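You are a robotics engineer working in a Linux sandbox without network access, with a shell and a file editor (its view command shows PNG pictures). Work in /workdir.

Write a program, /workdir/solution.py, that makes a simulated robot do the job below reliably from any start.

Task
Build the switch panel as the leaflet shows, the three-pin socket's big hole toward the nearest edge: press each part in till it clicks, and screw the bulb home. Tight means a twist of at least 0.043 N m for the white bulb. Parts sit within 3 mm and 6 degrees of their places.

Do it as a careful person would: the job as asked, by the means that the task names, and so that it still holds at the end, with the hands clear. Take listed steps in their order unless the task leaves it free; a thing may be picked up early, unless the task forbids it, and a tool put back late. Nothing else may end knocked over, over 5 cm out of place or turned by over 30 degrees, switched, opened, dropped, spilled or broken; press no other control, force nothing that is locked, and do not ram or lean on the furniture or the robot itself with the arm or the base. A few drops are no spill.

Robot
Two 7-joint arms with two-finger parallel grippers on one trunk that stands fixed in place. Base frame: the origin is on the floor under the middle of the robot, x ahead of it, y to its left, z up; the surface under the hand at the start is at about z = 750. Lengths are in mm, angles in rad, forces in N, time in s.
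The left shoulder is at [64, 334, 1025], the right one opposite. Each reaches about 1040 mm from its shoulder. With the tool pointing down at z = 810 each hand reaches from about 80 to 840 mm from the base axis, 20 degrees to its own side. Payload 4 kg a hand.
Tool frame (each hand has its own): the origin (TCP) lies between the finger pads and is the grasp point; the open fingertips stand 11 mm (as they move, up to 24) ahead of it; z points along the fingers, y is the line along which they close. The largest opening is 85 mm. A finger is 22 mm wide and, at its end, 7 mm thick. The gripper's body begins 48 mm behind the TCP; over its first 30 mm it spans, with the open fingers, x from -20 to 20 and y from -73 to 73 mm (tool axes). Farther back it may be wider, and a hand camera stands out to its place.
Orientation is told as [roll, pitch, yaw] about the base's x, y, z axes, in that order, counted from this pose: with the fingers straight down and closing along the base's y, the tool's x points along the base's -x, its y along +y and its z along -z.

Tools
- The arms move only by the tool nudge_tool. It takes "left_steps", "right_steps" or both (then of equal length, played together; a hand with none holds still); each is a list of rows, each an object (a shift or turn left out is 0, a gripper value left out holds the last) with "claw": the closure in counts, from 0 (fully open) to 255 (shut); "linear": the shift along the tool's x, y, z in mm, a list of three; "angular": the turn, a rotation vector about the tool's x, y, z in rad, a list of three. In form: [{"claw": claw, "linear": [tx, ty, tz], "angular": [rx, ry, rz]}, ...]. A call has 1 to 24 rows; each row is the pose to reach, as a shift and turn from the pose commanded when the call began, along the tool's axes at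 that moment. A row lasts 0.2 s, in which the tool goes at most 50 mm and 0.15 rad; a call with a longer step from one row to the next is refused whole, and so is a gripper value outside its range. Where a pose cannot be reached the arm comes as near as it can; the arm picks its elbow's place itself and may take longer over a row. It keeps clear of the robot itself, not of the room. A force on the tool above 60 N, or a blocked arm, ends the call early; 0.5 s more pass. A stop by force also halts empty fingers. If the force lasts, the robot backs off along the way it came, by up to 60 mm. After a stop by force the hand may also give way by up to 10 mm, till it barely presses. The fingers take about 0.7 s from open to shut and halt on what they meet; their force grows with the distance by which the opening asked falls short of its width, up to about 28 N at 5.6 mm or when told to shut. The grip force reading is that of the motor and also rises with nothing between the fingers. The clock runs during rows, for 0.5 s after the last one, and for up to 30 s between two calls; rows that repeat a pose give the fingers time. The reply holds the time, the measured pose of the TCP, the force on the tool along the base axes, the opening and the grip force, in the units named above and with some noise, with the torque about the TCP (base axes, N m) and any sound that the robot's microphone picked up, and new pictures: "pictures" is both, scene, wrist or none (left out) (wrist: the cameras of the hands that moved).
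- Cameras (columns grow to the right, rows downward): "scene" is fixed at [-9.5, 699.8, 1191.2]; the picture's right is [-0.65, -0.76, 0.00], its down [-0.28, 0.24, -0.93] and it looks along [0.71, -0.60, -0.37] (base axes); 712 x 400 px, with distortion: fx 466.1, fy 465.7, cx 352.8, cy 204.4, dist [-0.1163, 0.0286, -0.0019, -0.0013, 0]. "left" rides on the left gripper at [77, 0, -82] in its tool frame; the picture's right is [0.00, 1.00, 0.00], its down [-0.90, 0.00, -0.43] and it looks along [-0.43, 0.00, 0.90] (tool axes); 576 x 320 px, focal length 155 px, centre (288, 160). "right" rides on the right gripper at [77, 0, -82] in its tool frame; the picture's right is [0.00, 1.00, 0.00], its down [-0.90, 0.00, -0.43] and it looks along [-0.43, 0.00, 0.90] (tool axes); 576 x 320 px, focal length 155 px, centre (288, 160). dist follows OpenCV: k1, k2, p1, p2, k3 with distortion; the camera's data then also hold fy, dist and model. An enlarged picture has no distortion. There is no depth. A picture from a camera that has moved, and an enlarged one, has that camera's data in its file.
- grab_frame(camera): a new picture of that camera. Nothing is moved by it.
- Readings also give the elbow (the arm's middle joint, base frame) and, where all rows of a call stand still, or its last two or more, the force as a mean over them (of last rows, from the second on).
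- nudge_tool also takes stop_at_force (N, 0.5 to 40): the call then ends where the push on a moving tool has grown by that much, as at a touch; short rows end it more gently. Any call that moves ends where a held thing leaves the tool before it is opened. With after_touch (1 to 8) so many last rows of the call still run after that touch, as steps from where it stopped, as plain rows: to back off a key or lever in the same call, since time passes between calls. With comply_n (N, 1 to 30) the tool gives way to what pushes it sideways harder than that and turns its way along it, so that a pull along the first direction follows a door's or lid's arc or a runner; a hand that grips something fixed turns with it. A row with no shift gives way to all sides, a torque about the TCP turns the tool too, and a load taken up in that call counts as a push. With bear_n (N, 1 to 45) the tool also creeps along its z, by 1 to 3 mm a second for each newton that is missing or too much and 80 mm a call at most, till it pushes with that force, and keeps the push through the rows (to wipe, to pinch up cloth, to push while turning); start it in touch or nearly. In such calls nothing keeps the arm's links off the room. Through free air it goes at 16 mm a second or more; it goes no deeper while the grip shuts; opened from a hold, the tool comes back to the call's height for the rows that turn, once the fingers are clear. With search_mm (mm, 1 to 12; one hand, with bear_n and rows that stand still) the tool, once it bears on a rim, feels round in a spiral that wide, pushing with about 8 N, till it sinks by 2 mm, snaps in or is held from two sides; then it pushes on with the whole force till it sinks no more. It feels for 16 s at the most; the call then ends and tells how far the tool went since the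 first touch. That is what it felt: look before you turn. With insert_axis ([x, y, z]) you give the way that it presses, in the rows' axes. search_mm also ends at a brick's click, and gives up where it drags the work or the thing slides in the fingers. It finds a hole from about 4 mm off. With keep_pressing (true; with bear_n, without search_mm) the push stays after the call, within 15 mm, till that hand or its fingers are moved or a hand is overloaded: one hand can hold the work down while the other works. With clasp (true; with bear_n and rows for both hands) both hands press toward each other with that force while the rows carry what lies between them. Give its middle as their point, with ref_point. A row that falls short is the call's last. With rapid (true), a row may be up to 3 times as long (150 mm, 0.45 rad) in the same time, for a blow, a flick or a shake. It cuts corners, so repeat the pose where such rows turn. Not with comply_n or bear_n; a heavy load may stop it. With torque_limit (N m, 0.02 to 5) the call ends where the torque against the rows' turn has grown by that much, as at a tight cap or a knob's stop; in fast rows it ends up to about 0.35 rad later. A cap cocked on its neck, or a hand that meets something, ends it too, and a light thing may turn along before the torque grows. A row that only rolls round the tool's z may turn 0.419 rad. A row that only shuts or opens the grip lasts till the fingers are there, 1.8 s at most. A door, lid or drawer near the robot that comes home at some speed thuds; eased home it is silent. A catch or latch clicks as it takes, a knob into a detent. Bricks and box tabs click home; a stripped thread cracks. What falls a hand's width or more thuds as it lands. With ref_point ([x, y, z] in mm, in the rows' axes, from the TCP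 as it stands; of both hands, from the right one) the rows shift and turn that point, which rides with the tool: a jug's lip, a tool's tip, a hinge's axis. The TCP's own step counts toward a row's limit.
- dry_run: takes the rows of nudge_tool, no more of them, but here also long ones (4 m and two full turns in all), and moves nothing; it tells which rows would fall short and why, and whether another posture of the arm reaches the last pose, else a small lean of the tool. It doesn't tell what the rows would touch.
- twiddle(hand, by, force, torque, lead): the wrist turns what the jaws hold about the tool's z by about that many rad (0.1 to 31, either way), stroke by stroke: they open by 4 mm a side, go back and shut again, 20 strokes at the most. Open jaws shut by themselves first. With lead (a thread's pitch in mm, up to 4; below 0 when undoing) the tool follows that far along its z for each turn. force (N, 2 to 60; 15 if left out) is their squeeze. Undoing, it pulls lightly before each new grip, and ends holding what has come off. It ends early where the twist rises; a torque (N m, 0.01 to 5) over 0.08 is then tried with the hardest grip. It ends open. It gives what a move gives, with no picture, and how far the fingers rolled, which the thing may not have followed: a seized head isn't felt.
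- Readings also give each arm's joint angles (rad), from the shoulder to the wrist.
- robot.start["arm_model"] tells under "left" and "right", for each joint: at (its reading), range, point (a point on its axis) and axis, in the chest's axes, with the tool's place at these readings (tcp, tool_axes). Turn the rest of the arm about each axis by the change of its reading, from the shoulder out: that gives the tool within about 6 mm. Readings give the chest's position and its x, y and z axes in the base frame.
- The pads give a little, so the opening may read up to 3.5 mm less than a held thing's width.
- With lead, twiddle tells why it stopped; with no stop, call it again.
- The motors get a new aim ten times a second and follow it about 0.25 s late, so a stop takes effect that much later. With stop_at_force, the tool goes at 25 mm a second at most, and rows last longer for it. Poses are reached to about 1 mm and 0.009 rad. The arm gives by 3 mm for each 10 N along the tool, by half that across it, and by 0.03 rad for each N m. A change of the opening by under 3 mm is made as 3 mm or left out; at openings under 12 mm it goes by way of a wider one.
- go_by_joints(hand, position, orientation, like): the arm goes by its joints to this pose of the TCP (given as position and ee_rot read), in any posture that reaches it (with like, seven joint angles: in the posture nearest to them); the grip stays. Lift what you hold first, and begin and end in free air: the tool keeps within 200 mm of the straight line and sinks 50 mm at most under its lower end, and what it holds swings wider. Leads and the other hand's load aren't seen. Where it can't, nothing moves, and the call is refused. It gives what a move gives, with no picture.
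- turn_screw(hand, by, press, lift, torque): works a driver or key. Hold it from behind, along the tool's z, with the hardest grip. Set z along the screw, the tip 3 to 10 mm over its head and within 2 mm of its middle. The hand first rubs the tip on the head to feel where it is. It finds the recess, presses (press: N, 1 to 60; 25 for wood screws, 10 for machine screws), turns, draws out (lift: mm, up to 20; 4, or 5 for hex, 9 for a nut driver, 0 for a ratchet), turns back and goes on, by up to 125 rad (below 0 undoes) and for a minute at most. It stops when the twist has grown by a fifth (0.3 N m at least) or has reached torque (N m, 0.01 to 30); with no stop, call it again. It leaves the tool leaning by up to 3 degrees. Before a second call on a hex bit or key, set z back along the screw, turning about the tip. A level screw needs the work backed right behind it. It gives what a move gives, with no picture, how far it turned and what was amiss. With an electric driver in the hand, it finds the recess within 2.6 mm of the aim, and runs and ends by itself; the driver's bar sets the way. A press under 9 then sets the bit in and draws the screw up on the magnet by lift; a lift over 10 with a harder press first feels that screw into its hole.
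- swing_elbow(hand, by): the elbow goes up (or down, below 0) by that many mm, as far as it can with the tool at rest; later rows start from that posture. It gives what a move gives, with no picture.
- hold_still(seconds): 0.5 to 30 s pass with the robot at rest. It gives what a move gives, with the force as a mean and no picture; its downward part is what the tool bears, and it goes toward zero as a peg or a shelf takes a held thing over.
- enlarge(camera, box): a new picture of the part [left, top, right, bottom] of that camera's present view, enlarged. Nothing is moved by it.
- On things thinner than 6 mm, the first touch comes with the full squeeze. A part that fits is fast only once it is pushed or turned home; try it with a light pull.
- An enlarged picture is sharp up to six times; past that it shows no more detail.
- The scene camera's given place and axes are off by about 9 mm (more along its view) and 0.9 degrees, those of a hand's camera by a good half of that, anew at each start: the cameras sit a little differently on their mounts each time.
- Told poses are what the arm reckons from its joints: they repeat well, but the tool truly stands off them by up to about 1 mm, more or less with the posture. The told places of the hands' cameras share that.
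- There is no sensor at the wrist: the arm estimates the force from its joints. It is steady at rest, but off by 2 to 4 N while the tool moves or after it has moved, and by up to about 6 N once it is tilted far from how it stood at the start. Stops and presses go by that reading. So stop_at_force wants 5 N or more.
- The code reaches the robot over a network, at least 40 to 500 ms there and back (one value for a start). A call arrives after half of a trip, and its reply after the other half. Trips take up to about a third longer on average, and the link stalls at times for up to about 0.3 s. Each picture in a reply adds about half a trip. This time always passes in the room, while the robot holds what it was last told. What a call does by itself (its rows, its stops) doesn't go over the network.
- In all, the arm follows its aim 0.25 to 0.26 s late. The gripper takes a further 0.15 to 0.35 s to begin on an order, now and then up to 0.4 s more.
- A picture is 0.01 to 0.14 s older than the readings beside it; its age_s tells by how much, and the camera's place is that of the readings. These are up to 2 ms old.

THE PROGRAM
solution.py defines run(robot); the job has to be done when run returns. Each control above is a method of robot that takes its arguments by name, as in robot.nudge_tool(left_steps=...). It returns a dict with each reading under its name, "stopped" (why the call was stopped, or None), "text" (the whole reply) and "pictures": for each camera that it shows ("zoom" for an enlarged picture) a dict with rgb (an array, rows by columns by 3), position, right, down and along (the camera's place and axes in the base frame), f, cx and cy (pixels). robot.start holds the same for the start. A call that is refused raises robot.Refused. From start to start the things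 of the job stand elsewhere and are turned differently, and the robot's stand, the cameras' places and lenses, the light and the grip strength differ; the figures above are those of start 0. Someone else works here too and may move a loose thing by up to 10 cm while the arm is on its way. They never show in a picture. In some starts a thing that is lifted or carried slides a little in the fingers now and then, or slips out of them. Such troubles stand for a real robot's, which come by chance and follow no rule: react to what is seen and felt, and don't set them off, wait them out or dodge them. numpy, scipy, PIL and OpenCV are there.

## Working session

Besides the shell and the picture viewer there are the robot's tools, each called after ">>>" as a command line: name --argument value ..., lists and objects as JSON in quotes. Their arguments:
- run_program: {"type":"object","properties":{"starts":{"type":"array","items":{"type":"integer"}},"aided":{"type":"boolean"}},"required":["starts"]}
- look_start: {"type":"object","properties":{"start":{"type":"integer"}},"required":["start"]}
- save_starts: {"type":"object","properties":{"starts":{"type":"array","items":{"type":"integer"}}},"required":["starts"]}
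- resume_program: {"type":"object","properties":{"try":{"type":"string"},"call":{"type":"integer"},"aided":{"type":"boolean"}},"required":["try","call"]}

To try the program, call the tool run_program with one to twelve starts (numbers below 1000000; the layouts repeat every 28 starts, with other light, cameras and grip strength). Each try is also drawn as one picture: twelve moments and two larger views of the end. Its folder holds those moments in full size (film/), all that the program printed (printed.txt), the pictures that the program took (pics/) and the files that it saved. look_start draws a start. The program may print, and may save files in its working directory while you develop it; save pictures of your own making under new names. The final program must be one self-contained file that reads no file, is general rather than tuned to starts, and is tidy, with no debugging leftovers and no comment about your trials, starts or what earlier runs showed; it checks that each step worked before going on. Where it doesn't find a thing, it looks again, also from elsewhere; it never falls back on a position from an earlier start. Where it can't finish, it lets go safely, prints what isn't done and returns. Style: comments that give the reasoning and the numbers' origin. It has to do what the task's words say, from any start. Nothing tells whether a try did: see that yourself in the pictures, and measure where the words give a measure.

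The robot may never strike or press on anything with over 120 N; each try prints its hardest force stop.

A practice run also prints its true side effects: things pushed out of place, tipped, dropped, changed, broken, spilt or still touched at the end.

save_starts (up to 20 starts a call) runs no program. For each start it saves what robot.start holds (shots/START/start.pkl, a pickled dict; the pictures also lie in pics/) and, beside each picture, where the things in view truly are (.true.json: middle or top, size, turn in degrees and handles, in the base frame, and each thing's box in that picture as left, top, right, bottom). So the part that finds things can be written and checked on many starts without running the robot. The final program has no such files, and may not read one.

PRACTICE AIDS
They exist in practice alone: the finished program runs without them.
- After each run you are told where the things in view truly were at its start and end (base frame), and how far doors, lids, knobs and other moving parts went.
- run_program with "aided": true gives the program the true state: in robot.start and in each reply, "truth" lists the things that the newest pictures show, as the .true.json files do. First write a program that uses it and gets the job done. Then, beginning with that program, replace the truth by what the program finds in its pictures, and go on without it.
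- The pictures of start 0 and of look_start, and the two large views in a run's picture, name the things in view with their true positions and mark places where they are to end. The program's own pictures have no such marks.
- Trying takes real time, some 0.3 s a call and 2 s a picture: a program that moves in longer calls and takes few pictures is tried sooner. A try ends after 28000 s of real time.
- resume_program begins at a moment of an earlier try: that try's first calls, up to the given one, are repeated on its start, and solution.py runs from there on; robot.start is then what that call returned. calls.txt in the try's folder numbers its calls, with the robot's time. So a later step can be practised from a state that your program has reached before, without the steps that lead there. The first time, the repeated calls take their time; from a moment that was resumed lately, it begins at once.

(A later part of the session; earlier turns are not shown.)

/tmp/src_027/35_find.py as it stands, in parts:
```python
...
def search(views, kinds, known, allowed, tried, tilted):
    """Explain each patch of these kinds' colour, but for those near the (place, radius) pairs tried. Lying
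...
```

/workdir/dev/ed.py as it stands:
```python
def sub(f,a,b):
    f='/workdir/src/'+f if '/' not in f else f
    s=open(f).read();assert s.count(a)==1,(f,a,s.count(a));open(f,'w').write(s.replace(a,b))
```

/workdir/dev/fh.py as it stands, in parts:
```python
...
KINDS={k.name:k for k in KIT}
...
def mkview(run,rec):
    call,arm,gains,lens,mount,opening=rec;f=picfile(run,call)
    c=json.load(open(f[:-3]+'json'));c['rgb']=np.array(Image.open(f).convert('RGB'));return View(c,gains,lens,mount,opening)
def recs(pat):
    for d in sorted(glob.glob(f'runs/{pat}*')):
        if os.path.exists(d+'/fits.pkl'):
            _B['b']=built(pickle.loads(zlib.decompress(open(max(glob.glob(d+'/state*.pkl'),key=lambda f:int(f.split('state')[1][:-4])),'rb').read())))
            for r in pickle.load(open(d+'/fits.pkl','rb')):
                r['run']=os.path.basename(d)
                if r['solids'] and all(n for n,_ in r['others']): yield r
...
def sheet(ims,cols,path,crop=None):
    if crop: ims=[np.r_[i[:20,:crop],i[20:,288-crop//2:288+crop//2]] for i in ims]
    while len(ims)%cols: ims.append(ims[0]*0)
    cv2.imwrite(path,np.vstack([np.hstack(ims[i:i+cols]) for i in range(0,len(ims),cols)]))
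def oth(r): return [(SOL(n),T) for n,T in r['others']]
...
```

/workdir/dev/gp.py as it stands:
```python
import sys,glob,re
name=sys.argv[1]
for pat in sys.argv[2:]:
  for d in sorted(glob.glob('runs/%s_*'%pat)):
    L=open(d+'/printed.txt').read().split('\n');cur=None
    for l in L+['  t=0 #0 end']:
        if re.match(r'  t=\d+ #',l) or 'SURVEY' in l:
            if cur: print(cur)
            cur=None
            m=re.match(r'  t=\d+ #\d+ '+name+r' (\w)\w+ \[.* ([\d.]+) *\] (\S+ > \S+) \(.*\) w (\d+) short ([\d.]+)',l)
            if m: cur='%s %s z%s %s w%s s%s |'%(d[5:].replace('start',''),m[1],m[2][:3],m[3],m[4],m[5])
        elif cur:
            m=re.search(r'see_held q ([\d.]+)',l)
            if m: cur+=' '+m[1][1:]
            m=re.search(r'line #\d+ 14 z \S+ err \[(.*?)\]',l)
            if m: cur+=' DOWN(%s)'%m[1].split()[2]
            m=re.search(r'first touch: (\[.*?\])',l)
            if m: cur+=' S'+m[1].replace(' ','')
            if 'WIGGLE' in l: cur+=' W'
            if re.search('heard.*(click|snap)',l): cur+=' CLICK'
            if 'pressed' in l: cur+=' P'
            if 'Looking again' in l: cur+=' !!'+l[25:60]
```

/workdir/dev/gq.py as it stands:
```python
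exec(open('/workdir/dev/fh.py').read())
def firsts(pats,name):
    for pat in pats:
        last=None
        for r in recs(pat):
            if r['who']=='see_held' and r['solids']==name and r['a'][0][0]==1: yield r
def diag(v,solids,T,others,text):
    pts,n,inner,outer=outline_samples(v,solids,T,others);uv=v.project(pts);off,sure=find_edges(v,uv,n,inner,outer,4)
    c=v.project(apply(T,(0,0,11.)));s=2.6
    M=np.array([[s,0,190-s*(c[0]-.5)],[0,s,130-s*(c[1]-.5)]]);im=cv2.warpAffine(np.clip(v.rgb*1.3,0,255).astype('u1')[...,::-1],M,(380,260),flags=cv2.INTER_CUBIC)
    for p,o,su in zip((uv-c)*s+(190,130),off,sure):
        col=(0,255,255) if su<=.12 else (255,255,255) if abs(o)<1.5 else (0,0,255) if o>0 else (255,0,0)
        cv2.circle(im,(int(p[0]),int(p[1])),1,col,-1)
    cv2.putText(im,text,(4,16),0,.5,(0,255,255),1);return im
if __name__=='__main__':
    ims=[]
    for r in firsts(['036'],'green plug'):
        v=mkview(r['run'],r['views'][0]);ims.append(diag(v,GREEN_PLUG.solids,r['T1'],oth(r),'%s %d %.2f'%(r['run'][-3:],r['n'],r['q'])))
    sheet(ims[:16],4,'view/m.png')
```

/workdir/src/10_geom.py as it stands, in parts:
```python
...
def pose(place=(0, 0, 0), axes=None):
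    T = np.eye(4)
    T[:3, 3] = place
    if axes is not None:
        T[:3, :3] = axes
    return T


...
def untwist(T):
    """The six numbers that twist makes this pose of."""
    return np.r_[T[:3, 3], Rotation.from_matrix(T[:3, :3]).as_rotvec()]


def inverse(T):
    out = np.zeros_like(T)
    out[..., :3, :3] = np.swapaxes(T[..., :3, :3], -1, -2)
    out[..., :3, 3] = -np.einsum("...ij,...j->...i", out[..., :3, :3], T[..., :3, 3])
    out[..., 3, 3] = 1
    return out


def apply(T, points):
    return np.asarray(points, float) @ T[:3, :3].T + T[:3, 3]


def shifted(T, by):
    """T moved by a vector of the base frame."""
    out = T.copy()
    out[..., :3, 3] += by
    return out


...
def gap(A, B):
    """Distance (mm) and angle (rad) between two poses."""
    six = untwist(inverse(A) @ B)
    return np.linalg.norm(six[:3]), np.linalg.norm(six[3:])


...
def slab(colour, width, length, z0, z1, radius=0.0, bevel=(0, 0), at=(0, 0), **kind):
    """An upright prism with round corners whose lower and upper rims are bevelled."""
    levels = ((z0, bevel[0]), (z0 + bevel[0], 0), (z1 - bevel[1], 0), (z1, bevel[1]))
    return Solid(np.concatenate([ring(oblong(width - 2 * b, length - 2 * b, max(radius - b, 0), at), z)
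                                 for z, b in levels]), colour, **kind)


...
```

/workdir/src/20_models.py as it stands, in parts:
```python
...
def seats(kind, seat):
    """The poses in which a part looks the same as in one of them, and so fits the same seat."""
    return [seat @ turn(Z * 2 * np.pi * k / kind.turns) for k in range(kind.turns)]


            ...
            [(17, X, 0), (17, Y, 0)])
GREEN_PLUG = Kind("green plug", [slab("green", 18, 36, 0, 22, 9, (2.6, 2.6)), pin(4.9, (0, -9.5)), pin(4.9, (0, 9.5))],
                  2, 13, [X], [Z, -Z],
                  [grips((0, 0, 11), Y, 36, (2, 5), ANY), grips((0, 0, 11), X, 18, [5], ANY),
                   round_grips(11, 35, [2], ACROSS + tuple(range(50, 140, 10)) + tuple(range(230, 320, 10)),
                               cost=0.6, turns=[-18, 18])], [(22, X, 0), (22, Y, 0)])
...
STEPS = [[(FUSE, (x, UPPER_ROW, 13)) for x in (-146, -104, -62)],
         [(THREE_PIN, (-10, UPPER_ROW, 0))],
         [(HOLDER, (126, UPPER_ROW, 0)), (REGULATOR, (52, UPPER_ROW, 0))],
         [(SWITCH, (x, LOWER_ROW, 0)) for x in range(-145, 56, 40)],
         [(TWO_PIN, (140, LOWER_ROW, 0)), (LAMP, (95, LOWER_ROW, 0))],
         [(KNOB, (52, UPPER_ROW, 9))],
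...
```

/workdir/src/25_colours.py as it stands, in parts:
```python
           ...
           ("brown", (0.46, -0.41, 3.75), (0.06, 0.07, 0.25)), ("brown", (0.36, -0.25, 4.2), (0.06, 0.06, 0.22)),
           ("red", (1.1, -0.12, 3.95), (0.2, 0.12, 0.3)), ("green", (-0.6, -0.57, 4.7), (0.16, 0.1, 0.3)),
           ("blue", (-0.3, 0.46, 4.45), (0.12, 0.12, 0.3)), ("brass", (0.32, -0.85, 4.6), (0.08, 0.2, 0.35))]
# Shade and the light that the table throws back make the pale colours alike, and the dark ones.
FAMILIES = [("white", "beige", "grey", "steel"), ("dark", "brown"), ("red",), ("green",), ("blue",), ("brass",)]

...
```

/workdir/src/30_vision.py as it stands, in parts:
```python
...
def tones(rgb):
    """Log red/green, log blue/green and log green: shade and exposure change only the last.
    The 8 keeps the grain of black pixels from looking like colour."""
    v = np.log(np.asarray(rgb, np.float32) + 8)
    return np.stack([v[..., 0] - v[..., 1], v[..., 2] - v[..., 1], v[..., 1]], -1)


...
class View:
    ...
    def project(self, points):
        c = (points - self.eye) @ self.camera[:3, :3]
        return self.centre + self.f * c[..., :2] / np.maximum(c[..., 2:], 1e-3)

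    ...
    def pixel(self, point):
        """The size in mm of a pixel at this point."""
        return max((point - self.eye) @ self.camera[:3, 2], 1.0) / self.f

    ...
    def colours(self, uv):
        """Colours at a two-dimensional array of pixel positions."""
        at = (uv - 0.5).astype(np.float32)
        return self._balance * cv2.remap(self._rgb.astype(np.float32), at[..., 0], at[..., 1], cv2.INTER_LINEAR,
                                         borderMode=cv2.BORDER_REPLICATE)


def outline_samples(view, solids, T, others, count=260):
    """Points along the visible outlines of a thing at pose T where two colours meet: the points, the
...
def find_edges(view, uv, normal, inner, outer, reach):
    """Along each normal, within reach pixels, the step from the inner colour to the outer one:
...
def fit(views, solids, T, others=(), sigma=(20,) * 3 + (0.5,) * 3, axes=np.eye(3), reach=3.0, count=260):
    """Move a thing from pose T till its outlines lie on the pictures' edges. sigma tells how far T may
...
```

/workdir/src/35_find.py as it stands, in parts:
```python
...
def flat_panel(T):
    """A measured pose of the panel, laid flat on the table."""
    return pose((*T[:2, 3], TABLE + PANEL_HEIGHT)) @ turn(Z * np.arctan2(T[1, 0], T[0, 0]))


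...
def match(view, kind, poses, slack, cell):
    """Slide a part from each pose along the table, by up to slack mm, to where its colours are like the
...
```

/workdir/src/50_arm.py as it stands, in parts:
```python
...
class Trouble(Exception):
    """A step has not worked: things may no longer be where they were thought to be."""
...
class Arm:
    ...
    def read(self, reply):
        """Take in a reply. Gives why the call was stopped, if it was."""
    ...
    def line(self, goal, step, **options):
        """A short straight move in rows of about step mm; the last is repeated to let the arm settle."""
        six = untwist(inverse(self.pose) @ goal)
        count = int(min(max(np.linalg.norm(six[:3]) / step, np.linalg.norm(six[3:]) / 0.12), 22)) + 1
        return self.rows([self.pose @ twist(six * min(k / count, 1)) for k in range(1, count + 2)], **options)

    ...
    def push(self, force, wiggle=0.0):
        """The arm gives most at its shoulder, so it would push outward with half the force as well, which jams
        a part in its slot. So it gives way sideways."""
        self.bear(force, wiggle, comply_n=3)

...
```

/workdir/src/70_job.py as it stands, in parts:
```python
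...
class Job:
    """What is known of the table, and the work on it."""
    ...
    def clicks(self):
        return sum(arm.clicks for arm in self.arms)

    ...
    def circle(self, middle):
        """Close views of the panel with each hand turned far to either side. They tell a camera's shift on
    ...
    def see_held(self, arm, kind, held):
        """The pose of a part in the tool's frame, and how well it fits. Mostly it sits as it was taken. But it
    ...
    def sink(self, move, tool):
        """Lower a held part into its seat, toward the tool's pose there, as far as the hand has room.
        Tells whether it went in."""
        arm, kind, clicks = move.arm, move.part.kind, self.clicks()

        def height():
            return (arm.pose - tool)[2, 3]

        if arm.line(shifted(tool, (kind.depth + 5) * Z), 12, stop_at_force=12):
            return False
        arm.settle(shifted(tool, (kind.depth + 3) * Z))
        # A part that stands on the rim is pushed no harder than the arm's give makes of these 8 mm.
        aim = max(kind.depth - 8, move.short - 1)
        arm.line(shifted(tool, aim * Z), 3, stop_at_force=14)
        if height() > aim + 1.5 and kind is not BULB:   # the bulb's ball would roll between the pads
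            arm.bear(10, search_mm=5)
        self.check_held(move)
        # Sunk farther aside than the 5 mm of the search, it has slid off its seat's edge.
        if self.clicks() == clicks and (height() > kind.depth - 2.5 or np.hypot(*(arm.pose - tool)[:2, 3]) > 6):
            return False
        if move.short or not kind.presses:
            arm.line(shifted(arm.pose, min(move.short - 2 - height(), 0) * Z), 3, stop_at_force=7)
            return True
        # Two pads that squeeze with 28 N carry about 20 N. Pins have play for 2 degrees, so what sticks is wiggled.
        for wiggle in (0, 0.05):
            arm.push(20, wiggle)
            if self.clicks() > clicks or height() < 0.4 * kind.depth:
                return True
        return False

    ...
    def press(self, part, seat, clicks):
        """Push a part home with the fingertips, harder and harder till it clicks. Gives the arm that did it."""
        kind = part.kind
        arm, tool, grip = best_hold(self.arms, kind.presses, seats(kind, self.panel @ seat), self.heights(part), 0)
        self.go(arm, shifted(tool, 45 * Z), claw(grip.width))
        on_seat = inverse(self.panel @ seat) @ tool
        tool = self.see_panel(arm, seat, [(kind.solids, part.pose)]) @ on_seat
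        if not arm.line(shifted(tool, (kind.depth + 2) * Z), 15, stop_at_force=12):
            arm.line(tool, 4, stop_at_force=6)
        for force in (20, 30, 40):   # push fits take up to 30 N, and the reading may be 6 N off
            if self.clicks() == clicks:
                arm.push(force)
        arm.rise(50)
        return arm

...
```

View /workdir/view/m.png

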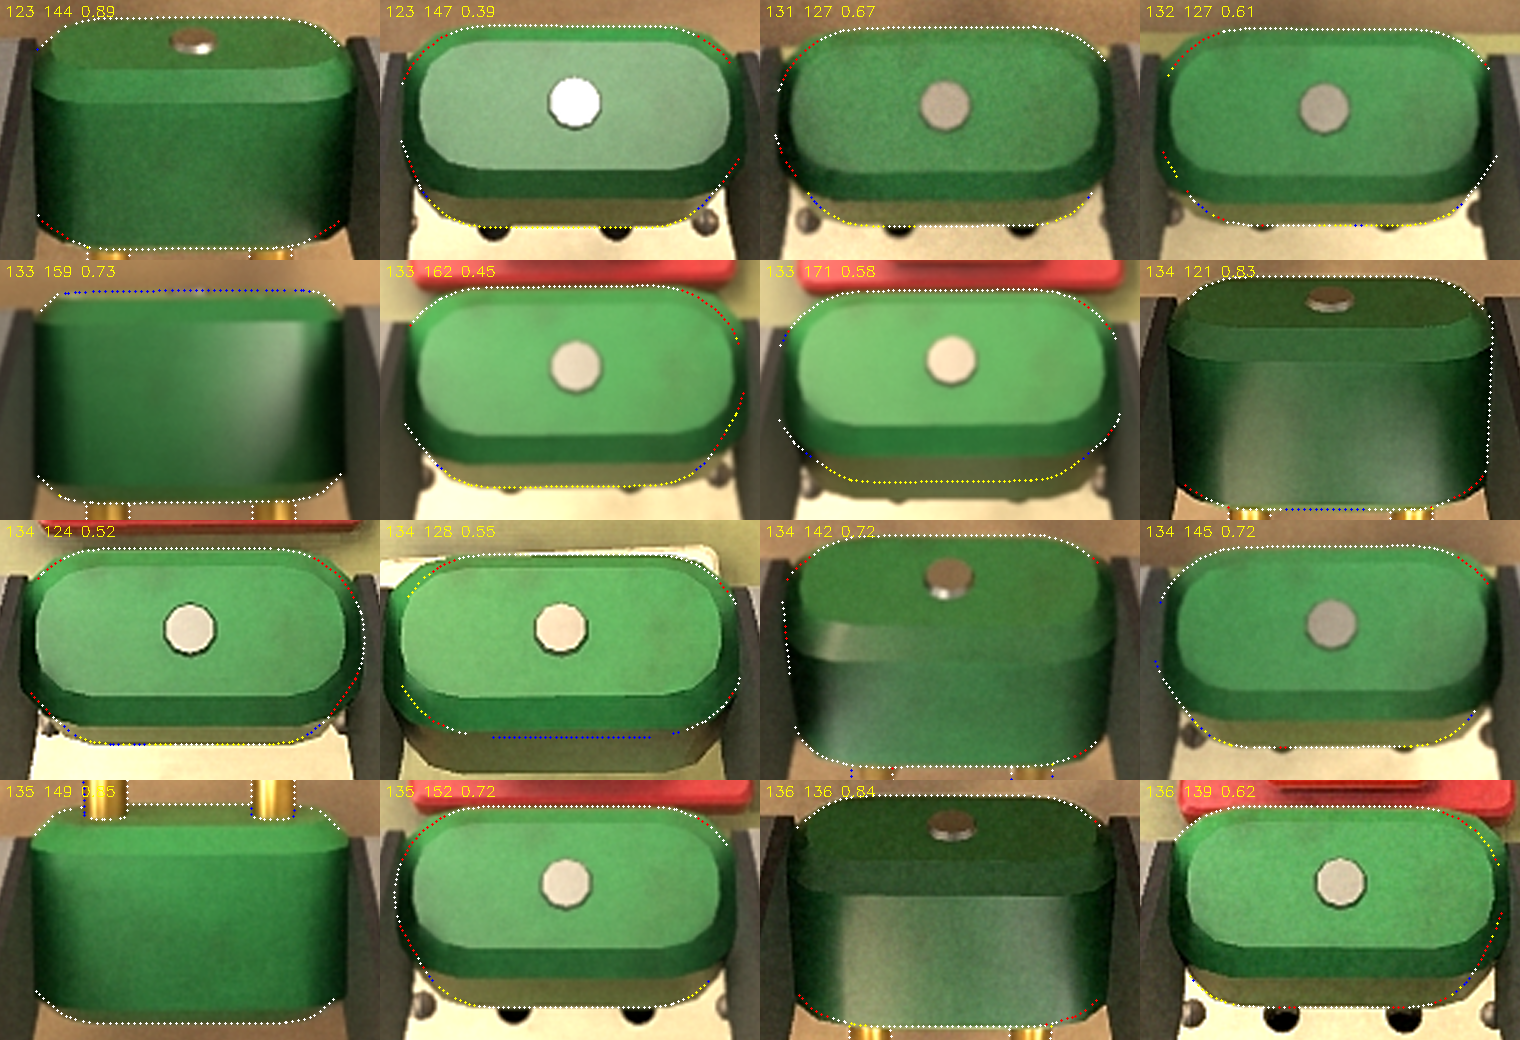

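```bash
cd /workdir && export OMP_NUM_THREADS=1 OPENBLAS_NUM_THREADS=1 && cat > /tmp/a.py <<'E'
__name__='x'
exec(open('/workdir/dev/gq.py').read())
R=[(r,mkview(r['run'],r['views'][0]),oth(r)) for r in firsts(['029','033','036'],'green plug')]
np.set_printoptions(precision=2,suppress=True)
T=[]
for r,v,o in R:
    P=r['T1'];eye=apply(inverse(P),v.eye)
    if r['T1'][2,2]>.9 and 9<abs(eye[0])<35:
        sx=np.sign(eye[0]);pts=np.array([[(9*sx,y,z) for y in(-8,-4,0,4,8)] for z in(7,9)],float)
        t=tones(v.colours(v.project(apply(P,pts)))).reshape(-1,3).mean(0);T.append(t);print(r['run'][-3:],round(eye[0]),t,end=' | ')
T=np.array(T);print('\n',T.mean(0),T.std(0))
for w,l,c,b in [(18,36,9,(2.6,2.6)),(18,36,8,(2.6,2.6)),(18,36,7.5,(2.6,2.6)),(18,36,7,(2.6,2.6)),(18,36,8,(2.0,2.6)),(18,36,8,(1.5,2.6)),(18,36,8,(2.2,2.2))]:
    S=[slab('green',w,l,0,22,c,b)]+GREEN_PLUG.solids[1:]
    print(w,l,c,b,np.mean([fit([v],S,r['T'],o,*r['a'],**r['k'])[1] for r,v,o in R]).round(3))
E
python3 /tmp/a.py; grep -n "def slab" -A14 src/10_geom.py
```

```text
t61 33 [-0.08 -0.56  4.38] | t62 26 [ 0.   -0.56  4.53] | t68 35 [-0.1  -0.58  4.49] | t71 22 [-0.02 -0.58  4.55] | t75 25 [ 0.01 -0.56  4.43] | t76 29 [-0.04 -0.58  4.47] | t77 29 [-0.06 -0.58  4.5 ] | 119 29 [-0.05 -0.54  4.66] | 120 34 [-0.02 -0.6   4.45] | 121 27 [ 0.01 -0.54  4.51] | 123 29 [ 0.05 -0.52  4.34] | 131 27 [ 0.   -0.52  4.48] | 132 27 [ 0.01 -0.52  4.57] | 133 26 [ 0.01 -0.46  4.63] | 133 17 [-0.05 -0.46  4.41] | 134 23 [-0.   -0.5   4.63] | 134 11 [-0.03 -0.47  4.35] | 134 28 [-0.03 -0.57  4.56] | 136 33 [-0.06 -0.56  4.44] | 137 29 [-0.08 -0.62  4.52] | 138 24 [-0.01 -0.58  4.58] | 139 31 [-0.1  -0.56  4.57] | 
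 [-0.03 -0.55  4.5 ] [0.04 0.04 0.09]
18 36 9 (2.6, 2.6) 0.741
18 36 8 (2.6, 2.6) 0.807
18 36 7.5 (2.6, 2.6) 0.811
18 36 7 (2.6, 2.6) 0.801
18 36 8 (2.0, 2.6) 0.796
18 36 8 (1.5, 2.6) 0.767
18 36 8 (2.2, 2.2) 0.793
150:def slab(colour, width, length, z0, z1, radius=0.0, bevel=(0, 0), at=(0, 0), **kind):
151-    """An upright prism with round corners whose lower and upper rims are bevelled."""
152-    levels = ((z0, bevel[0]), (z0 + bevel[0], 0), (z1 - bevel[1], 0), (z1, bevel[1]))
153-    return Solid(np.concatenate([ring(oblong(width - 2 * b, length - 2 * b, max(radius - b, 0), at), z)
154-                                 for z, b in levels]), colour, **kind)
155-
156-
157-def rod(colour, diameter, z0, z1, bevel=(0, 0), at=(0, 0), **kind):
158-    return slab(colour, diameter, diameter, z0, z1, diameter / 2, bevel, at, **kind)
159-
160-
161-def lathe(colour, profile, at=(0, 0)):
162-    """A solid of revolution from (z, diameter) pairs."""
163-    return Solid(np.concatenate([ring(oblong(d, d, d / 2, at), z) for z, d in profile]), colour)
164-
```

```bash
cd /workdir && export OMP_NUM_THREADS=1 OPENBLAS_NUM_THREADS=1 && python3 - <<'E'
exec(open('dev/ed.py').read())
sub('25_colours.py','''           ("red", (1.1, -0.12, 3.95), (0.2, 0.12, 0.3)), ("green", (-0.6, -0.57, 4.7), (0.16, 0.1, 0.3)),
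           ("blue", (-0.3, 0.46, 4.45), (0.12, 0.12, 0.3)), ("brass", (0.32, -0.85, 4.6), (0.08, 0.2, 0.35))]
''','''           ("red", (1.1, -0.12, 3.95), (0.2, 0.12, 0.3)), ("green", (-0.6, -0.57, 4.7), (0.16, 0.1, 0.3)),
           ("green", (-0.04, -0.55, 4.5), (0.05, 0.05, 0.15)),   # at a grazing angle it mirrors what is behind it
           ("blue", (-0.3, 0.46, 4.45), (0.12, 0.12, 0.3)), ("brass", (0.32, -0.85, 4.6), (0.08, 0.2, 0.35))]
''')
sub('20_models.py','slab("green", 18, 36, 0, 22, 9, (2.6, 2.6))','slab("green", 18, 36, 0, 22, 8, (2.6, 2.6))')
E
cat dev/lib.py | head -12; sh dev/mk.sh; cat > dev/sh2.py <<'E'
# replay see_held for a kind: first fit's q, the chosen q and how far it differs from the prior
__name__='x'
exec(open('/workdir/dev/gq.py').read())
np.set_printoptions(precision=1,suppress=True,linewidth=200)
name=sys.argv[1];_fit=fit;Q=[]
def fit(*a,**k):
    T,q=_fit(*a,**k);Q.append(q);return T,q
for r in firsts(sys.argv[2:],name):
    v=mkview(r['run'],r['views'][0])
    class A: pose=v.tool;look=lambda s,p,n:v
    class J: fixed=lambda s:oth(r)
    held=inverse(v.tool)@r['T'];Q.clear();h,q=Job.see_held(J(),A(),KINDS[name],held)
    d=h@inverse(held)
    if Q[0]<0.7 or r['q']<0.6: print(r['run'][:3],r['run'][9:],r['n'],'was %.2f'%r['q'],'now',' '.join('%.2f'%x for x in Q),'-> %.2f'%q,apply(h,KINDS[name].middle)-apply(held,KINDS[name].middle),untwist(d)[3:]*57.3)
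E
python3 dev/sh2.py 'green plug' 027 029 033 036
```

```text
import sys,pickle,time,glob,json
sys.path.insert(0,'/workdir/dev')
for f in sorted(glob.glob('/workdir/src/*.py')): exec(compile(open(f).read(),f,'exec'))
from mont import mont
np.set_printoptions(precision=2,suppress=True,linewidth=170)
NAMES={'white switch':SWITCH,'porcelain fuse':FUSE,'red indicator':LAMP,'two-pin socket':TWO_PIN,'three-pin socket':THREE_PIN,'fan regulator':REGULATOR,'batten holder':HOLDER,'blue knob':KNOB}
def rpy2T(p,r): return pose(p,Rotation.from_euler('xyz',r).as_matrix()@DOWN)
def truth_of(n):
    out={}
    for c in('left','right','scene'):
        for t in json.load(open(f'/workdir/shots/{n%28}/pics/000_{c}.true.json'))['things']: out[tuple(t['centre'])]=t
    return list(out.values())
027 27 122 was 0.31 now 0.34 0.40 0.31 0.55 0.29 0.93 -> 0.93 [ 4.5  0.5 -7.6] [ 0.1 -0.5 -0.1]
027 44 112 was 0.59 now 0.92 0.92 -> 0.92 [-0.8  0.  -0.3] [ 0.   0.4 -0. ]
027 48 149 was 0.54 now 0.82 0.84 -> 0.82 [ 0.6  0.9 -0.1] [ 0.1 -0.4  0.1]
027 48 162 was 0.62 now 0.52 0.88 -> 0.88 [-1.2 -0.1  1. ] [-0.1  3.5 -0. ]
027 48 165 was 0.57 now 0.52 0.96 -> 0.96 [-0.3 -0.2  2.4] [-0.5  5.7  0.6]
029 72 112 was 0.44 now 0.77 0.81 -> 0.77 [-0.6 -1.5  0.1] [-0.2  0.3 -0.1]
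036 123 147 was 0.39 now 0.89 0.91 -> 0.89 [-0.  -0.3  0.1] [-0.   0.2 -0. ]
036 133 162 was 0.45 now 0.81 0.82 -> 0.81 [ 0.5  0.5 -0.1] [ 0.  -0.2  0. ]
036 133 171 was 0.58 now 0.55 0.90 -> 0.90 [-0.8  0.4 -1.5] [-0.1 -7.8  0.2]
036 134 124 was 0.52 now 0.88 0.85 -> 0.88 [-0.6 -0.2 -0.5] [-0.   0.2 -0.1]
036 134 128 was 0.55 now 0.57 0.56 0.57 0.62 0.44 0.41 0.52 0.84 -> 0.84 [-3.1  0.2 -1.2] [  0.1 -20.6  -0.1]
```

```bash
cd /workdir && export OMP_NUM_THREADS=1 OPENBLAS_NUM_THREADS=1 && cat > /tmp/a.py <<'E'
exec(open('/workdir/dev/fh.py').read())
S=collections.defaultdict(list);ALT=collections.defaultdict(list)
for pat in('029','033','036'):
    seq=[]
    for r in recs(pat):
        if r['who']=='see_held':
            if r['a'][0][0]==1: seq.append([r])
            else: seq[-1].append(r)
        elif r['who'] in('see_part','align','see_seated'): S[r['who'],r['solids']].append(r['q'])
    for s in seq:
        q=s[0]['q'];n=s[0]['n']
        for r in s[1:]:
            if r['q']>q+.12: q=r['q'];n=r['n']
        S['held',s[0]['solids']].append(s[0]['q'])
        if n!=s[0]['n']: ALT[s[0]['solids']].append('%s_%s:%d %.2f>%.2f'%(s[0]['run'][:3],s[0]['run'][9:],s[0]['n'],s[0]['q'],q))
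for k in sorted(S): print(k,len(S[k]),np.percentile(S[k],[2,10,25,50,90]))
for k in ALT: print(k,ALT[k])
E
python3 /tmp/a.py
```

```text
('held', 'batten holder') 24 [0.52 0.69 0.82 0.88 0.95]
('held', 'black plug') 26 [0.44 0.49 0.6  0.76 0.83]
('held', 'blue knob') 24 [0.83 0.89 0.93 0.96 0.99]
('held', 'bulb') 30 [0.56 0.64 0.78 0.85 0.89]
('held', 'fan regulator') 25 [0.65 0.82 0.83 0.87 0.9 ]
('held', 'fuse') 136 [0.27 0.59 0.72 0.82 0.92]
('held', 'green plug') 45 [0.43 0.56 0.66 0.73 0.93]
('held', 'red indicator') 38 [0.29 0.54 0.65 0.85 0.96]
('held', 'three-pin socket') 52 [0.61 0.68 0.71 0.78 0.96]
('held', 'two-pin socket') 24 [0.39 0.86 0.89 0.9  0.98]
('held', 'white switch') 207 [0.51 0.7  0.8  0.88 0.97]
('see_part', 'batten holder') 100 [0.63 0.7  0.72 0.77 0.95]
('see_part', 'black plug') 90 [0.63 0.65 0.66 0.69 0.84]
('see_part', 'blue knob') 24 [0.81 0.84 0.9  0.96 1.  ]
('see_part', 'bulb') 138 [0.7  0.7  0.71 0.77 0.97]
('see_part', 'fan regulator') 75 [0.01 0.47 0.69 0.76 0.89]
('see_part', 'fuse') 376 [0.   0.04 0.48 0.7  0.93]
('see_part', 'green plug') 79 [0.   0.   0.33 0.78 0.91]
('see_part', 'red indicator') 86 [0.   0.   0.69 0.75 0.92]
('see_part', 'three-pin socket') 52 [0.69 0.72 0.74 0.79 0.97]
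('see_part', 'two-pin socket') 61 [0.62 0.64 0.75 0.77 0.95]
('see_part', 'white switch') 337 [0.01 0.64 0.72 0.82 0.94]
('see_seated', 'bulb') 48 [0.98 0.99 0.99 0.99 1.  ]
('see_seated', 'green plug') 2 [0. 0. 0. 0. 0.]
red indicator ['029_55:106 0.34>0.69', '029_62:96 0.74>0.91', '029_68:122 0.51>0.66', '029_75:108 0.82>0.96', '036_123:126 0.79>0.95', '036_132:115 0.56>0.73', '036_133:132 0.49>0.62', '036_133:140 0.16>0.94', '036_136:126 0.55>0.84']
fuse ['029_57:18 0.20>0.32', '029_57:34 0.57>0.85', '029_61:49 0.63>0.92', '029_71:2 0.25>0.41', '029_72:2 0.60>0.90', '029_72:7 0.55>0.81', '029_75:20 0.15>0.74', '029_75:23 0.62>0.86', '033_120:2 0.53>0.81', '033_121:21 0.72>0.93', '036_123:16 0.59>0.89', '036_123:24 0.72>0.85', '036_131:16 0.79>0.93', '036_132:16 0.70>0.84', '036_134:45 0.73>0.87', '036_139:4 0.67>0.84', '036_139:29 0.36>0.91']
fan regulator ['029_57:71 0.52>0.79']
white switch ['029_57:86 0.57>0.74', '029_57:104 0.50>0.92', '029_62:63 0.75>0.96', '029_62:68 0.69>0.91', '029_62:80 0.75>0.89', '029_71:101 0.75>0.91', '029_71:125 0.74>0.89', '029_72:66 0.58>0.82', '029_72:74 0.70>0.85', '029_76:90 0.74>0.87', '033_116:91 0.81>0.93', '033_119:100 0.54>1.00', '033_120:89 0.73>0.90', '033_120:98 0.71>0.83', '036_123:101 0.84>0.97', '036_131:68 0.82>0.97', '036_132:103 0.73>0.85', '036_133:114 0.48>0.62', '036_135:86 0.74>0.87', '036_135:95 0.41>0.59', '036_135:109 0.68>0.84', '036_136:82 0.56>0.73', '036_136:93 0.80>0.92', '036_136:102 0.56>0.76', '036_137:50 0.41>0.87', '036_137:55 0.46>0.87', '036_138:126 0.69>0.88', '036_138:134 0.67>0.82']
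black plug ['029_61:147 0.46>1.00', '029_68:147 0.77>0.92', '029_71:158 0.62>0.84', '033_116:134 0.60>0.73', '033_120:147 0.41>0.74', '036_133:179 0.46>0.77', '036_136:143 0.58>0.96', '036_138:175 0.51>0.79']
bulb ['029_71:165 0.61>0.87', '029_72:139 0.64>0.81']
two-pin socket ['029_76:98 0.11>0.88', '036_131:111 0.72>0.87']
three-pin socket ['036_123:41 0.46>0.88']
batten holder ['036_123:54 0.64>0.92', '036_133:60 0.42>0.66']
green plug ['036_123:147 0.39>0.54', '036_133:159 0.73>0.89', '036_133:162 0.45>0.58', '036_133:171 0.58>0.78', '036_134:124 0.52>0.67', '036_134:128 0.55>0.71']
```

```bash
cd /workdir && export OMP_NUM_THREADS=1 OPENBLAS_NUM_THREADS=1 && cat > dev/gq2.py <<'E'
exec(open('/workdir/dev/fh.py').read())
def diag(v,kind,T,others,text,span=62):
    c=v.project(apply(T,kind.middle));s=300/(span/v.pixel(apply(T,kind.middle)))
    M=np.array([[s,0,150-s*(c[0]-.5)],[0,s,115-s*(c[1]-.5)]]);im=cv2.warpAffine(np.clip(v.rgb*1.15,0,255).astype('u1')[...,::-1],M,(300,230),flags=cv2.INTER_CUBIC)
    S=outline_samples(v,kind.solids,T,others)
    if S is None: return im
    pts,n,inner,outer=S;uv=v.project(pts);off,sure=find_edges(v,uv,n,inner,outer,4)
    for p,o,su in zip((uv-c)*s+(150,115),off,sure):
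        col=(0,255,255) if su<=.12 else (0,255,0) if abs(o)<1.5 else (0,0,255) if o>0 else (255,0,0)
        cv2.circle(im,(int(p[0]),int(p[1])),1,col,-1)
    cv2.putText(im,text,(4,16),0,.5,(0,255,255),1);return im
def seqs(pats,name):
    for pat in pats:
        seq=[]
        for r in recs(pat):
            if r['who']=='see_held' and r['solids']==name:
                if r['a'][0][0]==1: r['o']=oth(r);seq.append([r])
                else: seq[-1].append(r)
        yield from seq
if __name__=='__main__':
    name=sys.argv[1];ims=[]
    for s in seqs(sys.argv[3:],name):
        b=s[0]
        for r in s[1:]:
            if r['q']>b['q']+.12: b=r
        if s[0]['q']<0.62:
            v=mkview(s[0]['run'],s[0]['views'][0]);d=inverse(v.tool)@b['T1']@inverse(s[0]['T'])@v.tool;m=apply(inverse(v.tool)@s[0]['T'],KINDS[name].middle)
            ims+=[diag(v,KINDS[name],s[0]['T1'],s[0]['o'],'%s %d %.2f'%(s[0]['run'][9:],s[0]['n'],s[0]['q']),float(sys.argv[2])),
                  diag(v,KINDS[name],b['T1'],s[0]['o'],'%.2f %s %.0f'%(b['q'],(apply(d,m)-m).round(1),untwist(d)[4]*57.3),float(sys.argv[2]))]
    sheet(ims[:24],6,'view/m.png');print(len(ims))
E
python3 dev/gq2.py 'black plug' 66 029 033 036
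```

```text
18
```

View /workdir/view/m.png

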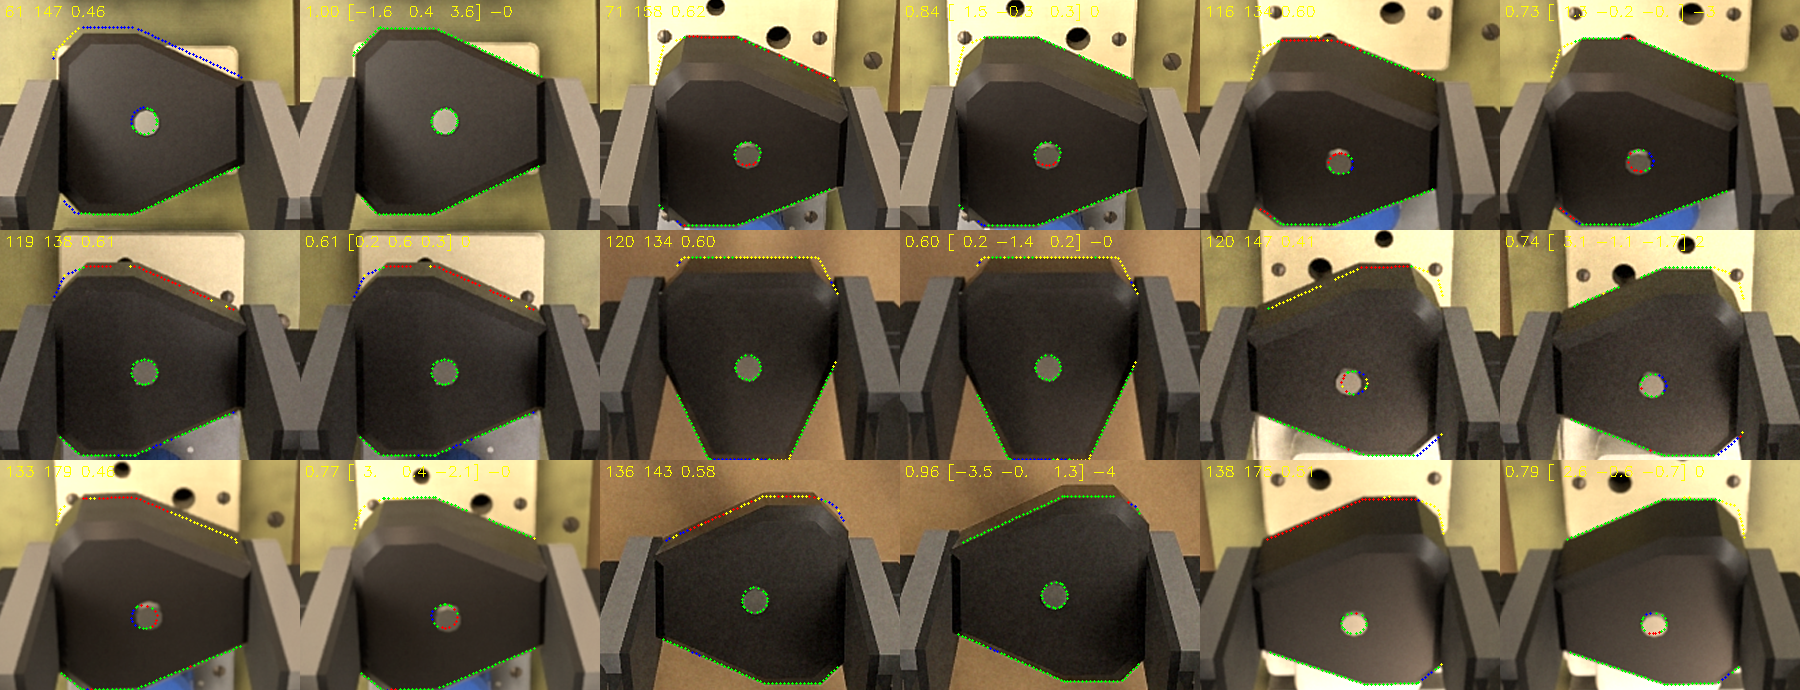

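```bash
cd /workdir && python3 dev/gp.py 'black plug' 029 033 036
```

```text
029_55 r z762 20 > 19 w36 s0.0 | .83 .83 DOWN(1.6) S[-0.2,-2.2,-2.8] CLICK P
029_57 r z763 0 > 0 w38 s0.0 | .75 .77 DOWN(3.) S[0.2,2.1,-2.0] CLICK W
029_61 r z763 30 > 29 w38 s0.0 | .46 .00 DOWN(2.6) S[-1.5,1.2,-2.5] P CLICK P
029_62 r z764 10v > 9v w38 s0.0 | .88 .87 DOWN(5.1) S[-1.7,-1.5,-4.1] CLICK
029_68 l z762 9 > 9 w38 s0.0 | .77 .92 DOWN(5.1) S[-0.4,-0.7,-1.6] CLICK W
029_71 r z763 9 > 9 w38 s0.0 | .62 .84 DOWN(4.6) S[-0.6,0.0,-3.5] CLICK W
029_72 r z762 0 > 0 w38 s0.0 | .80 .79 DOWN(2.5) S[-0.4,1.1,-1.1] CLICK W
029_75 r z763 9 > 9 w38 s0.0 | .77 .83 DOWN(11.7) S[0.8,1.0,-7.4] CLICK
029_76 r z763 10 > 9 w36 s0.0 | .80 .82 DOWN(4.1) S[-3.1,-1.7,-4.7] P CLICK P
029_77 r z763 10 > 9 w38 s0.0 | .67 .65 DOWN(4.7) S[-0.1,0.7,-3.4] CLICK W
033_116 r z761 4 > 0 w38 s0.0 | .60 .73 DOWN(3.) S[-2.0,-1.3,-2.0] CLICK
033_119 l z763 19 > 19 w38 s0.0 | .61 .68 DOWN(2.2) S[-0.8,2.4,-2.6] CLICK P
033_120 l z763 9 > 9 w38 s0.0 | .41 .42 .47 .74 DOWN(11.) S[-1.3,-3.1,-7.7] CLICK
033_121 r z762 20 > 19 w36 s0.0 | .83 .82 DOWN(4.6) S[-0.4,0.2,-7.3] CLICK
036_123 r z763 13 > 9 w38 s0.0 | .83 .89 DOWN(3.5) S[1.5,-0.2,-1.4] CLICK
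036_131 r z763 9 > 9 w38 s0.0 | .80 .82 DOWN(2.3) S[0.1,0.3,-1.3] CLICK W
036_132 r z763 20 > 19 w36 s0.0 | .82 .82 DOWN(4.6) S[-3.0,-2.0,-4.9] CLICK P
036_133 r z761 10 > 9 w38 s0.0 | .46 .46 .41 .77 DOWN(3.6) S[-1.7,-1.2,-2.2] CLICK
036_134 r z762 9 > 9 w38 s0.0 | .80 .80 DOWN(2.9) S[-1.6,-1.8,-2.7] CLICK
036_135 r z762 10 > 9 w36 s0.0 | .80 .78 DOWN(3.8) S[-1.9,0.2,-5.2] P CLICK P
036_136 r z763 9 > 9 w36 s0.0 | .75 .87 DOWN(4.5) S[-1.8,-0.1,-8.5] CLICK
036_137 r z763 20 > 19 w38 s0.0 | .65 .62 DOWN(2.1) S[-1.7,-1.5,-2.6] CLICK P
036_138 r z763 0 > 0 w38 s0.0 | .51 .79 DOWN(3.) S[-1.3,0.6,-1.8] CLICK
036_139 r z762 20 > 19 w36 s0.0 | .85 .85 DOWN(3.8) S[0.2,-0.1,-4.0] CLICK
```

```bash
cd /workdir && export OMP_NUM_THREADS=1 OPENBLAS_NUM_THREADS=1 && cat > /tmp/a.py <<'E'
exec(open('/workdir/dev/gq2.py').read().split("if __name__")[0])
S=collections.defaultdict(list);ims=[];SE=list(chain(*STEPS))
for pat in('029','033','036'):
    prev=None
    for r in recs(pat):
        if r['who']=='see_panel' and prev and prev['who']=='see_panel' and r['a'][0][0]==3 and r['others'][0][0]!='bulb' and r['views'][0][0]!=prev['views'][0][0]:
            k=KINDS[r['others'][0][0]];P=r['others'][0][1];v=mkview(r['run'],r['views'][0])
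            goal=min((T for kk,at in SE if kk is k for T in seats(k,r['T1']@pose(at))),key=lambda T:gap(T,P)[0]+50*gap(T,P)[1])
            T,q=fit([v],k.solids,shifted(goal,(P-goal)[2,3]*Z),[(SOL(r['solids']),flat_panel(r['T1']))],(0.5,0.5,4,0.05,0.05,0.01),reach=5)
            S[k.name].append(q)
            if q<0.55: ims.append(diag(v,k,T,[(SOL(r['solids']),r['T1'])],'%s %d %.2f %.0f'%(r['run'][9:],r['n'],q,(T-goal)[2,3]),110))
        prev=r
for k in S: print(k,len(S[k]),np.percentile(S[k],[0,3,10,25,50,90]))
print(len(ims));sheet(ims[:24],6,'view/m.png')
E
python3 /tmp/a.py
```

```text
fuse 54 [0.4  0.5  0.56 0.61 0.71 0.83]
white switch 136 [0.39 0.62 0.78 0.91 0.95 0.98]
red indicator 23 [0.64 0.71 0.77 0.87 0.91 0.97]
black plug 10 [0.   0.07 0.23 0.32 0.67 0.88]
fan regulator 3 [0.66 0.66 0.68 0.71 0.76 0.84]
green plug 10 [0. 0. 0. 0. 0. 1.]
three-pin socket 2 [0.75 0.75 0.77 0.8  0.86 0.94]
two-pin socket 2 [0.94 0.94 0.94 0.95 0.97 0.99]
16
```

View /workdir/view/m.png

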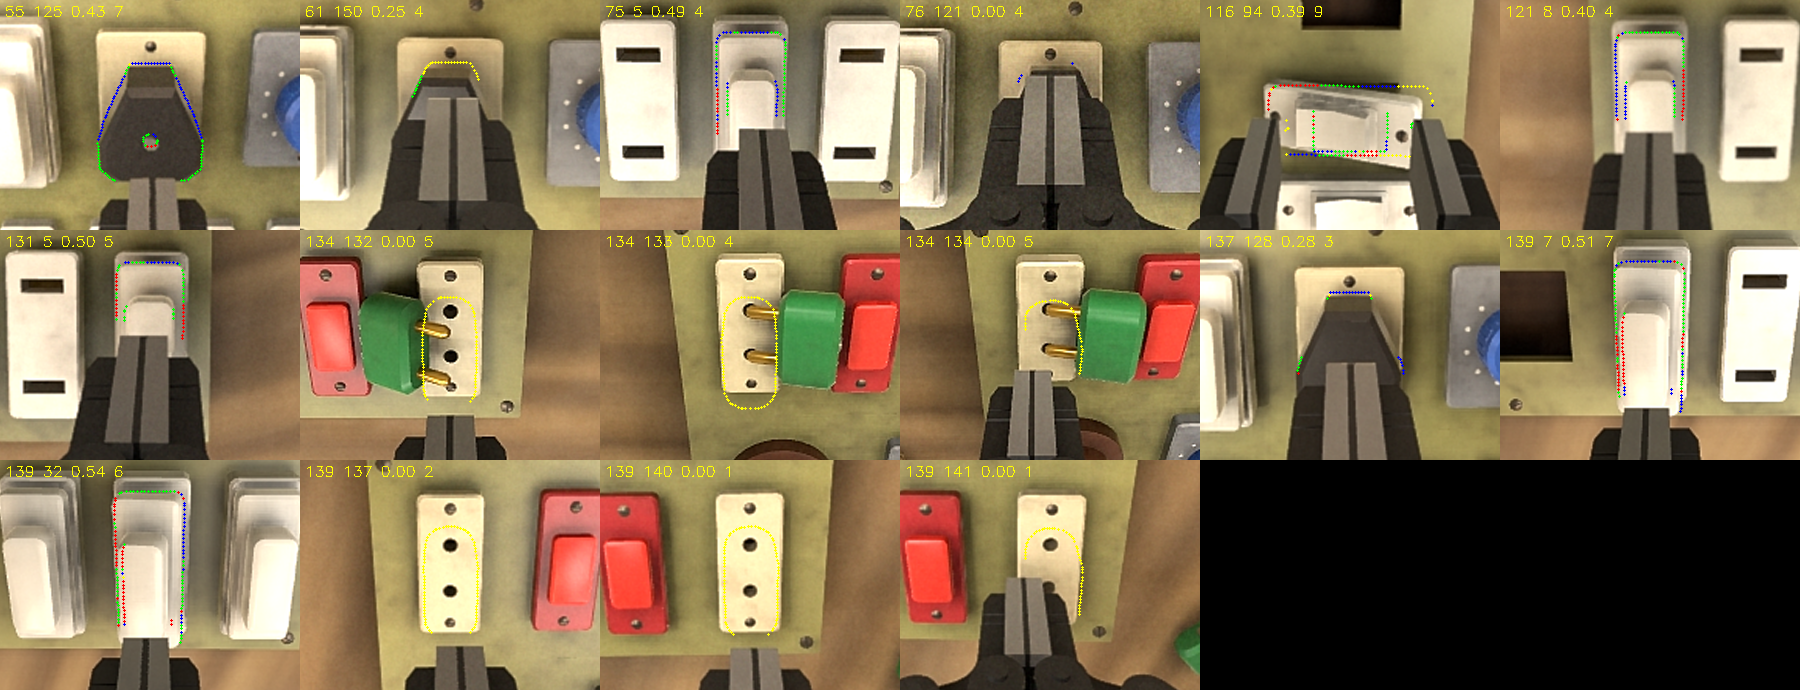

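```bash
cd /workdir && python3 - <<'E'
exec(open('dev/ed.py').read())
sub('70_job.py','''        if not arm.line(shifted(tool, (kind.depth + 2) * Z), 15, stop_at_force=12):
            arm.line(tool, 4, stop_at_force=6)
''','''        # Sent 6 mm past where a seated part's top is, the fingertips would press it with 20 N, so they must feel it.
        if not (arm.line(shifted(tool, (kind.depth + 2) * Z), 15, stop_at_force=12)
                or arm.line(shifted(tool, -6 * Z), 4, stop_at_force=6)):
            raise Trouble(f"the {kind.name} isn't under the fingertips")
''')
sub('70_job.py','''            return (arm.pose - tool)[2, 3]

''','''            return (arm.pose - tool)[2, 3]

        def astray():
            """Sunk farther aside than the 5 mm of the search, it has tipped over or slid off its seat's edge."""
            return self.clicks() == clicks and np.hypot(*(arm.pose - tool)[:2, 3]) > 6

''')
sub('70_job.py','''        # Sunk farther aside than the 5 mm of the search, it has slid off its seat's edge.
        if self.clicks() == clicks and (height() > kind.depth - 2.5 or np.hypot(*(arm.pose - tool)[:2, 3]) > 6):
''','''        if astray() or (self.clicks() == clicks and height() > kind.depth - 2.5):
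''')
sub('70_job.py','''            arm.push(20, wiggle)
            if self.clicks() > clicks or''','''            arm.push(20, wiggle)
            if astray():
                break
            if self.clicks() > clicks or''')
E
cat > /tmp/a.py <<'E'
import glob,re,numpy as np
# lateral offset after each push in sink, for pushes without a click
for d in sorted(glob.glob('runs/029_*')+glob.glob('runs/033_*')+glob.glob('runs/036_*')):
    off=None;name=''
    for l in open(d+'/printed.txt'):
        m=re.match(r'  t=\d+ #\d+ (\w+ \w+)',l)
        if m: name=m[1];off=None
        m=re.search(r'line #\d+ 14 z \S+ err \[(.*?)\]',l)
        if m: off=np.array(m[1].split(),float)[:2];click=False
        if re.search('heard.*(snap|click)',l): click=True
        if 'see_panel' in l: off=None
        m=re.search(r'bear #(\d+) (\d+) .* d \[(.*?)\]',l)
        if m and off is not None:
            off=off+np.array(m[3].split(),float)[:2]
            if np.hypot(*off)>4.8 and not click: print(d[5:],name,m[1],m[2],off.round(1))
E
python3 /tmp/a.py; for s in 133 135; do sh dev/lg.sh 036_start$s | grep -A6 DRAG | grep -v "fit" | head -12; done
```

```text
036_start123 green plug 751 10 [5.1 1.9]
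036_start123 green plug 752 20 [5.2 2. ]
036_start134 green plug 432 10 [  0.4 -10.2]
036_start139 green plug 588 10 [5.1 0.6]
036_start139 green plug 589 20 [8.3 2.1]
036_start139 green plug 590 20 [12.1  2.4]
  t=922 #476 DRAG green plug right [ 822.4 -345.5  758.9] 19 [-91.9 -77.1   0. ]
    line #478 9 z 802.3 err [-0.6  0.2 -0.1] 0.4 deg F [2.3 1.8 2.2] w 0.0
      #479 nudge_tool row8: force
    line #479 6 z 794.1 err [-0.4 -0.2  6.7] 0.3 deg F [1.3 3.7 2.8] w 0.0
    line #481 20 z 792.1 err [ 0.1  0.4 -1.9] 0.0 deg F [1.9 3.9 2.9] w 0.0
  t=939 #482 green plug right [ 730.5 -422.6  758.9] 0 > 0 [389.8  -3.9 759. ] w 36 short 0.0 cost 3.4  slack 16
  t=1101 #543 DRAG green plug right [ 849.1 -198.4  759.1] 29 [-75.2 -27.4   0. ]
    line #545 9 z 802.3 err [ 0.1  0.6 -0.2] 0.2 deg F [0.8 0.8 1.3] w 0.0
      #546 nudge_tool row9: force
    line #546 6 z 794.6 err [ 0.5 -0.2  7.1] 0.2 deg F [1.1 0.1 1.5] w 0.0
    line #548 20 z 793.1 err [ 0.3  0.1 -1.5] 0.2 deg F [ 0.5  0.8 -0.9] w 0.0
  t=1119 #549 green plug right [ 774.8 -225.7  759.1] 19 > 19 [389.8   3.9 759. ] w 36 short 0.0 cost 3.7  slack 16
--
  t=1182 #596 DRAG green plug right [ 824.4 -206.9  759. ] 19 [-40.  -69.3   0. ]
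    line #599 9 z 803.1 err [0.  0.5 0.6] 0.3 deg F [-0.8  0.9  1. ] w 0.0
      #600 nudge_tool row8: force
    line #600 6 z 794.7 err [0.5 0.2 7.2] 0.2 deg F [ 0.3 -0.2  1.6] w 0.0
    line #602 20 z 792.2 err [-0.5 -0.5 -2.5] 0.2 deg F [-0.1  1.5  0.8] w 0.0
```

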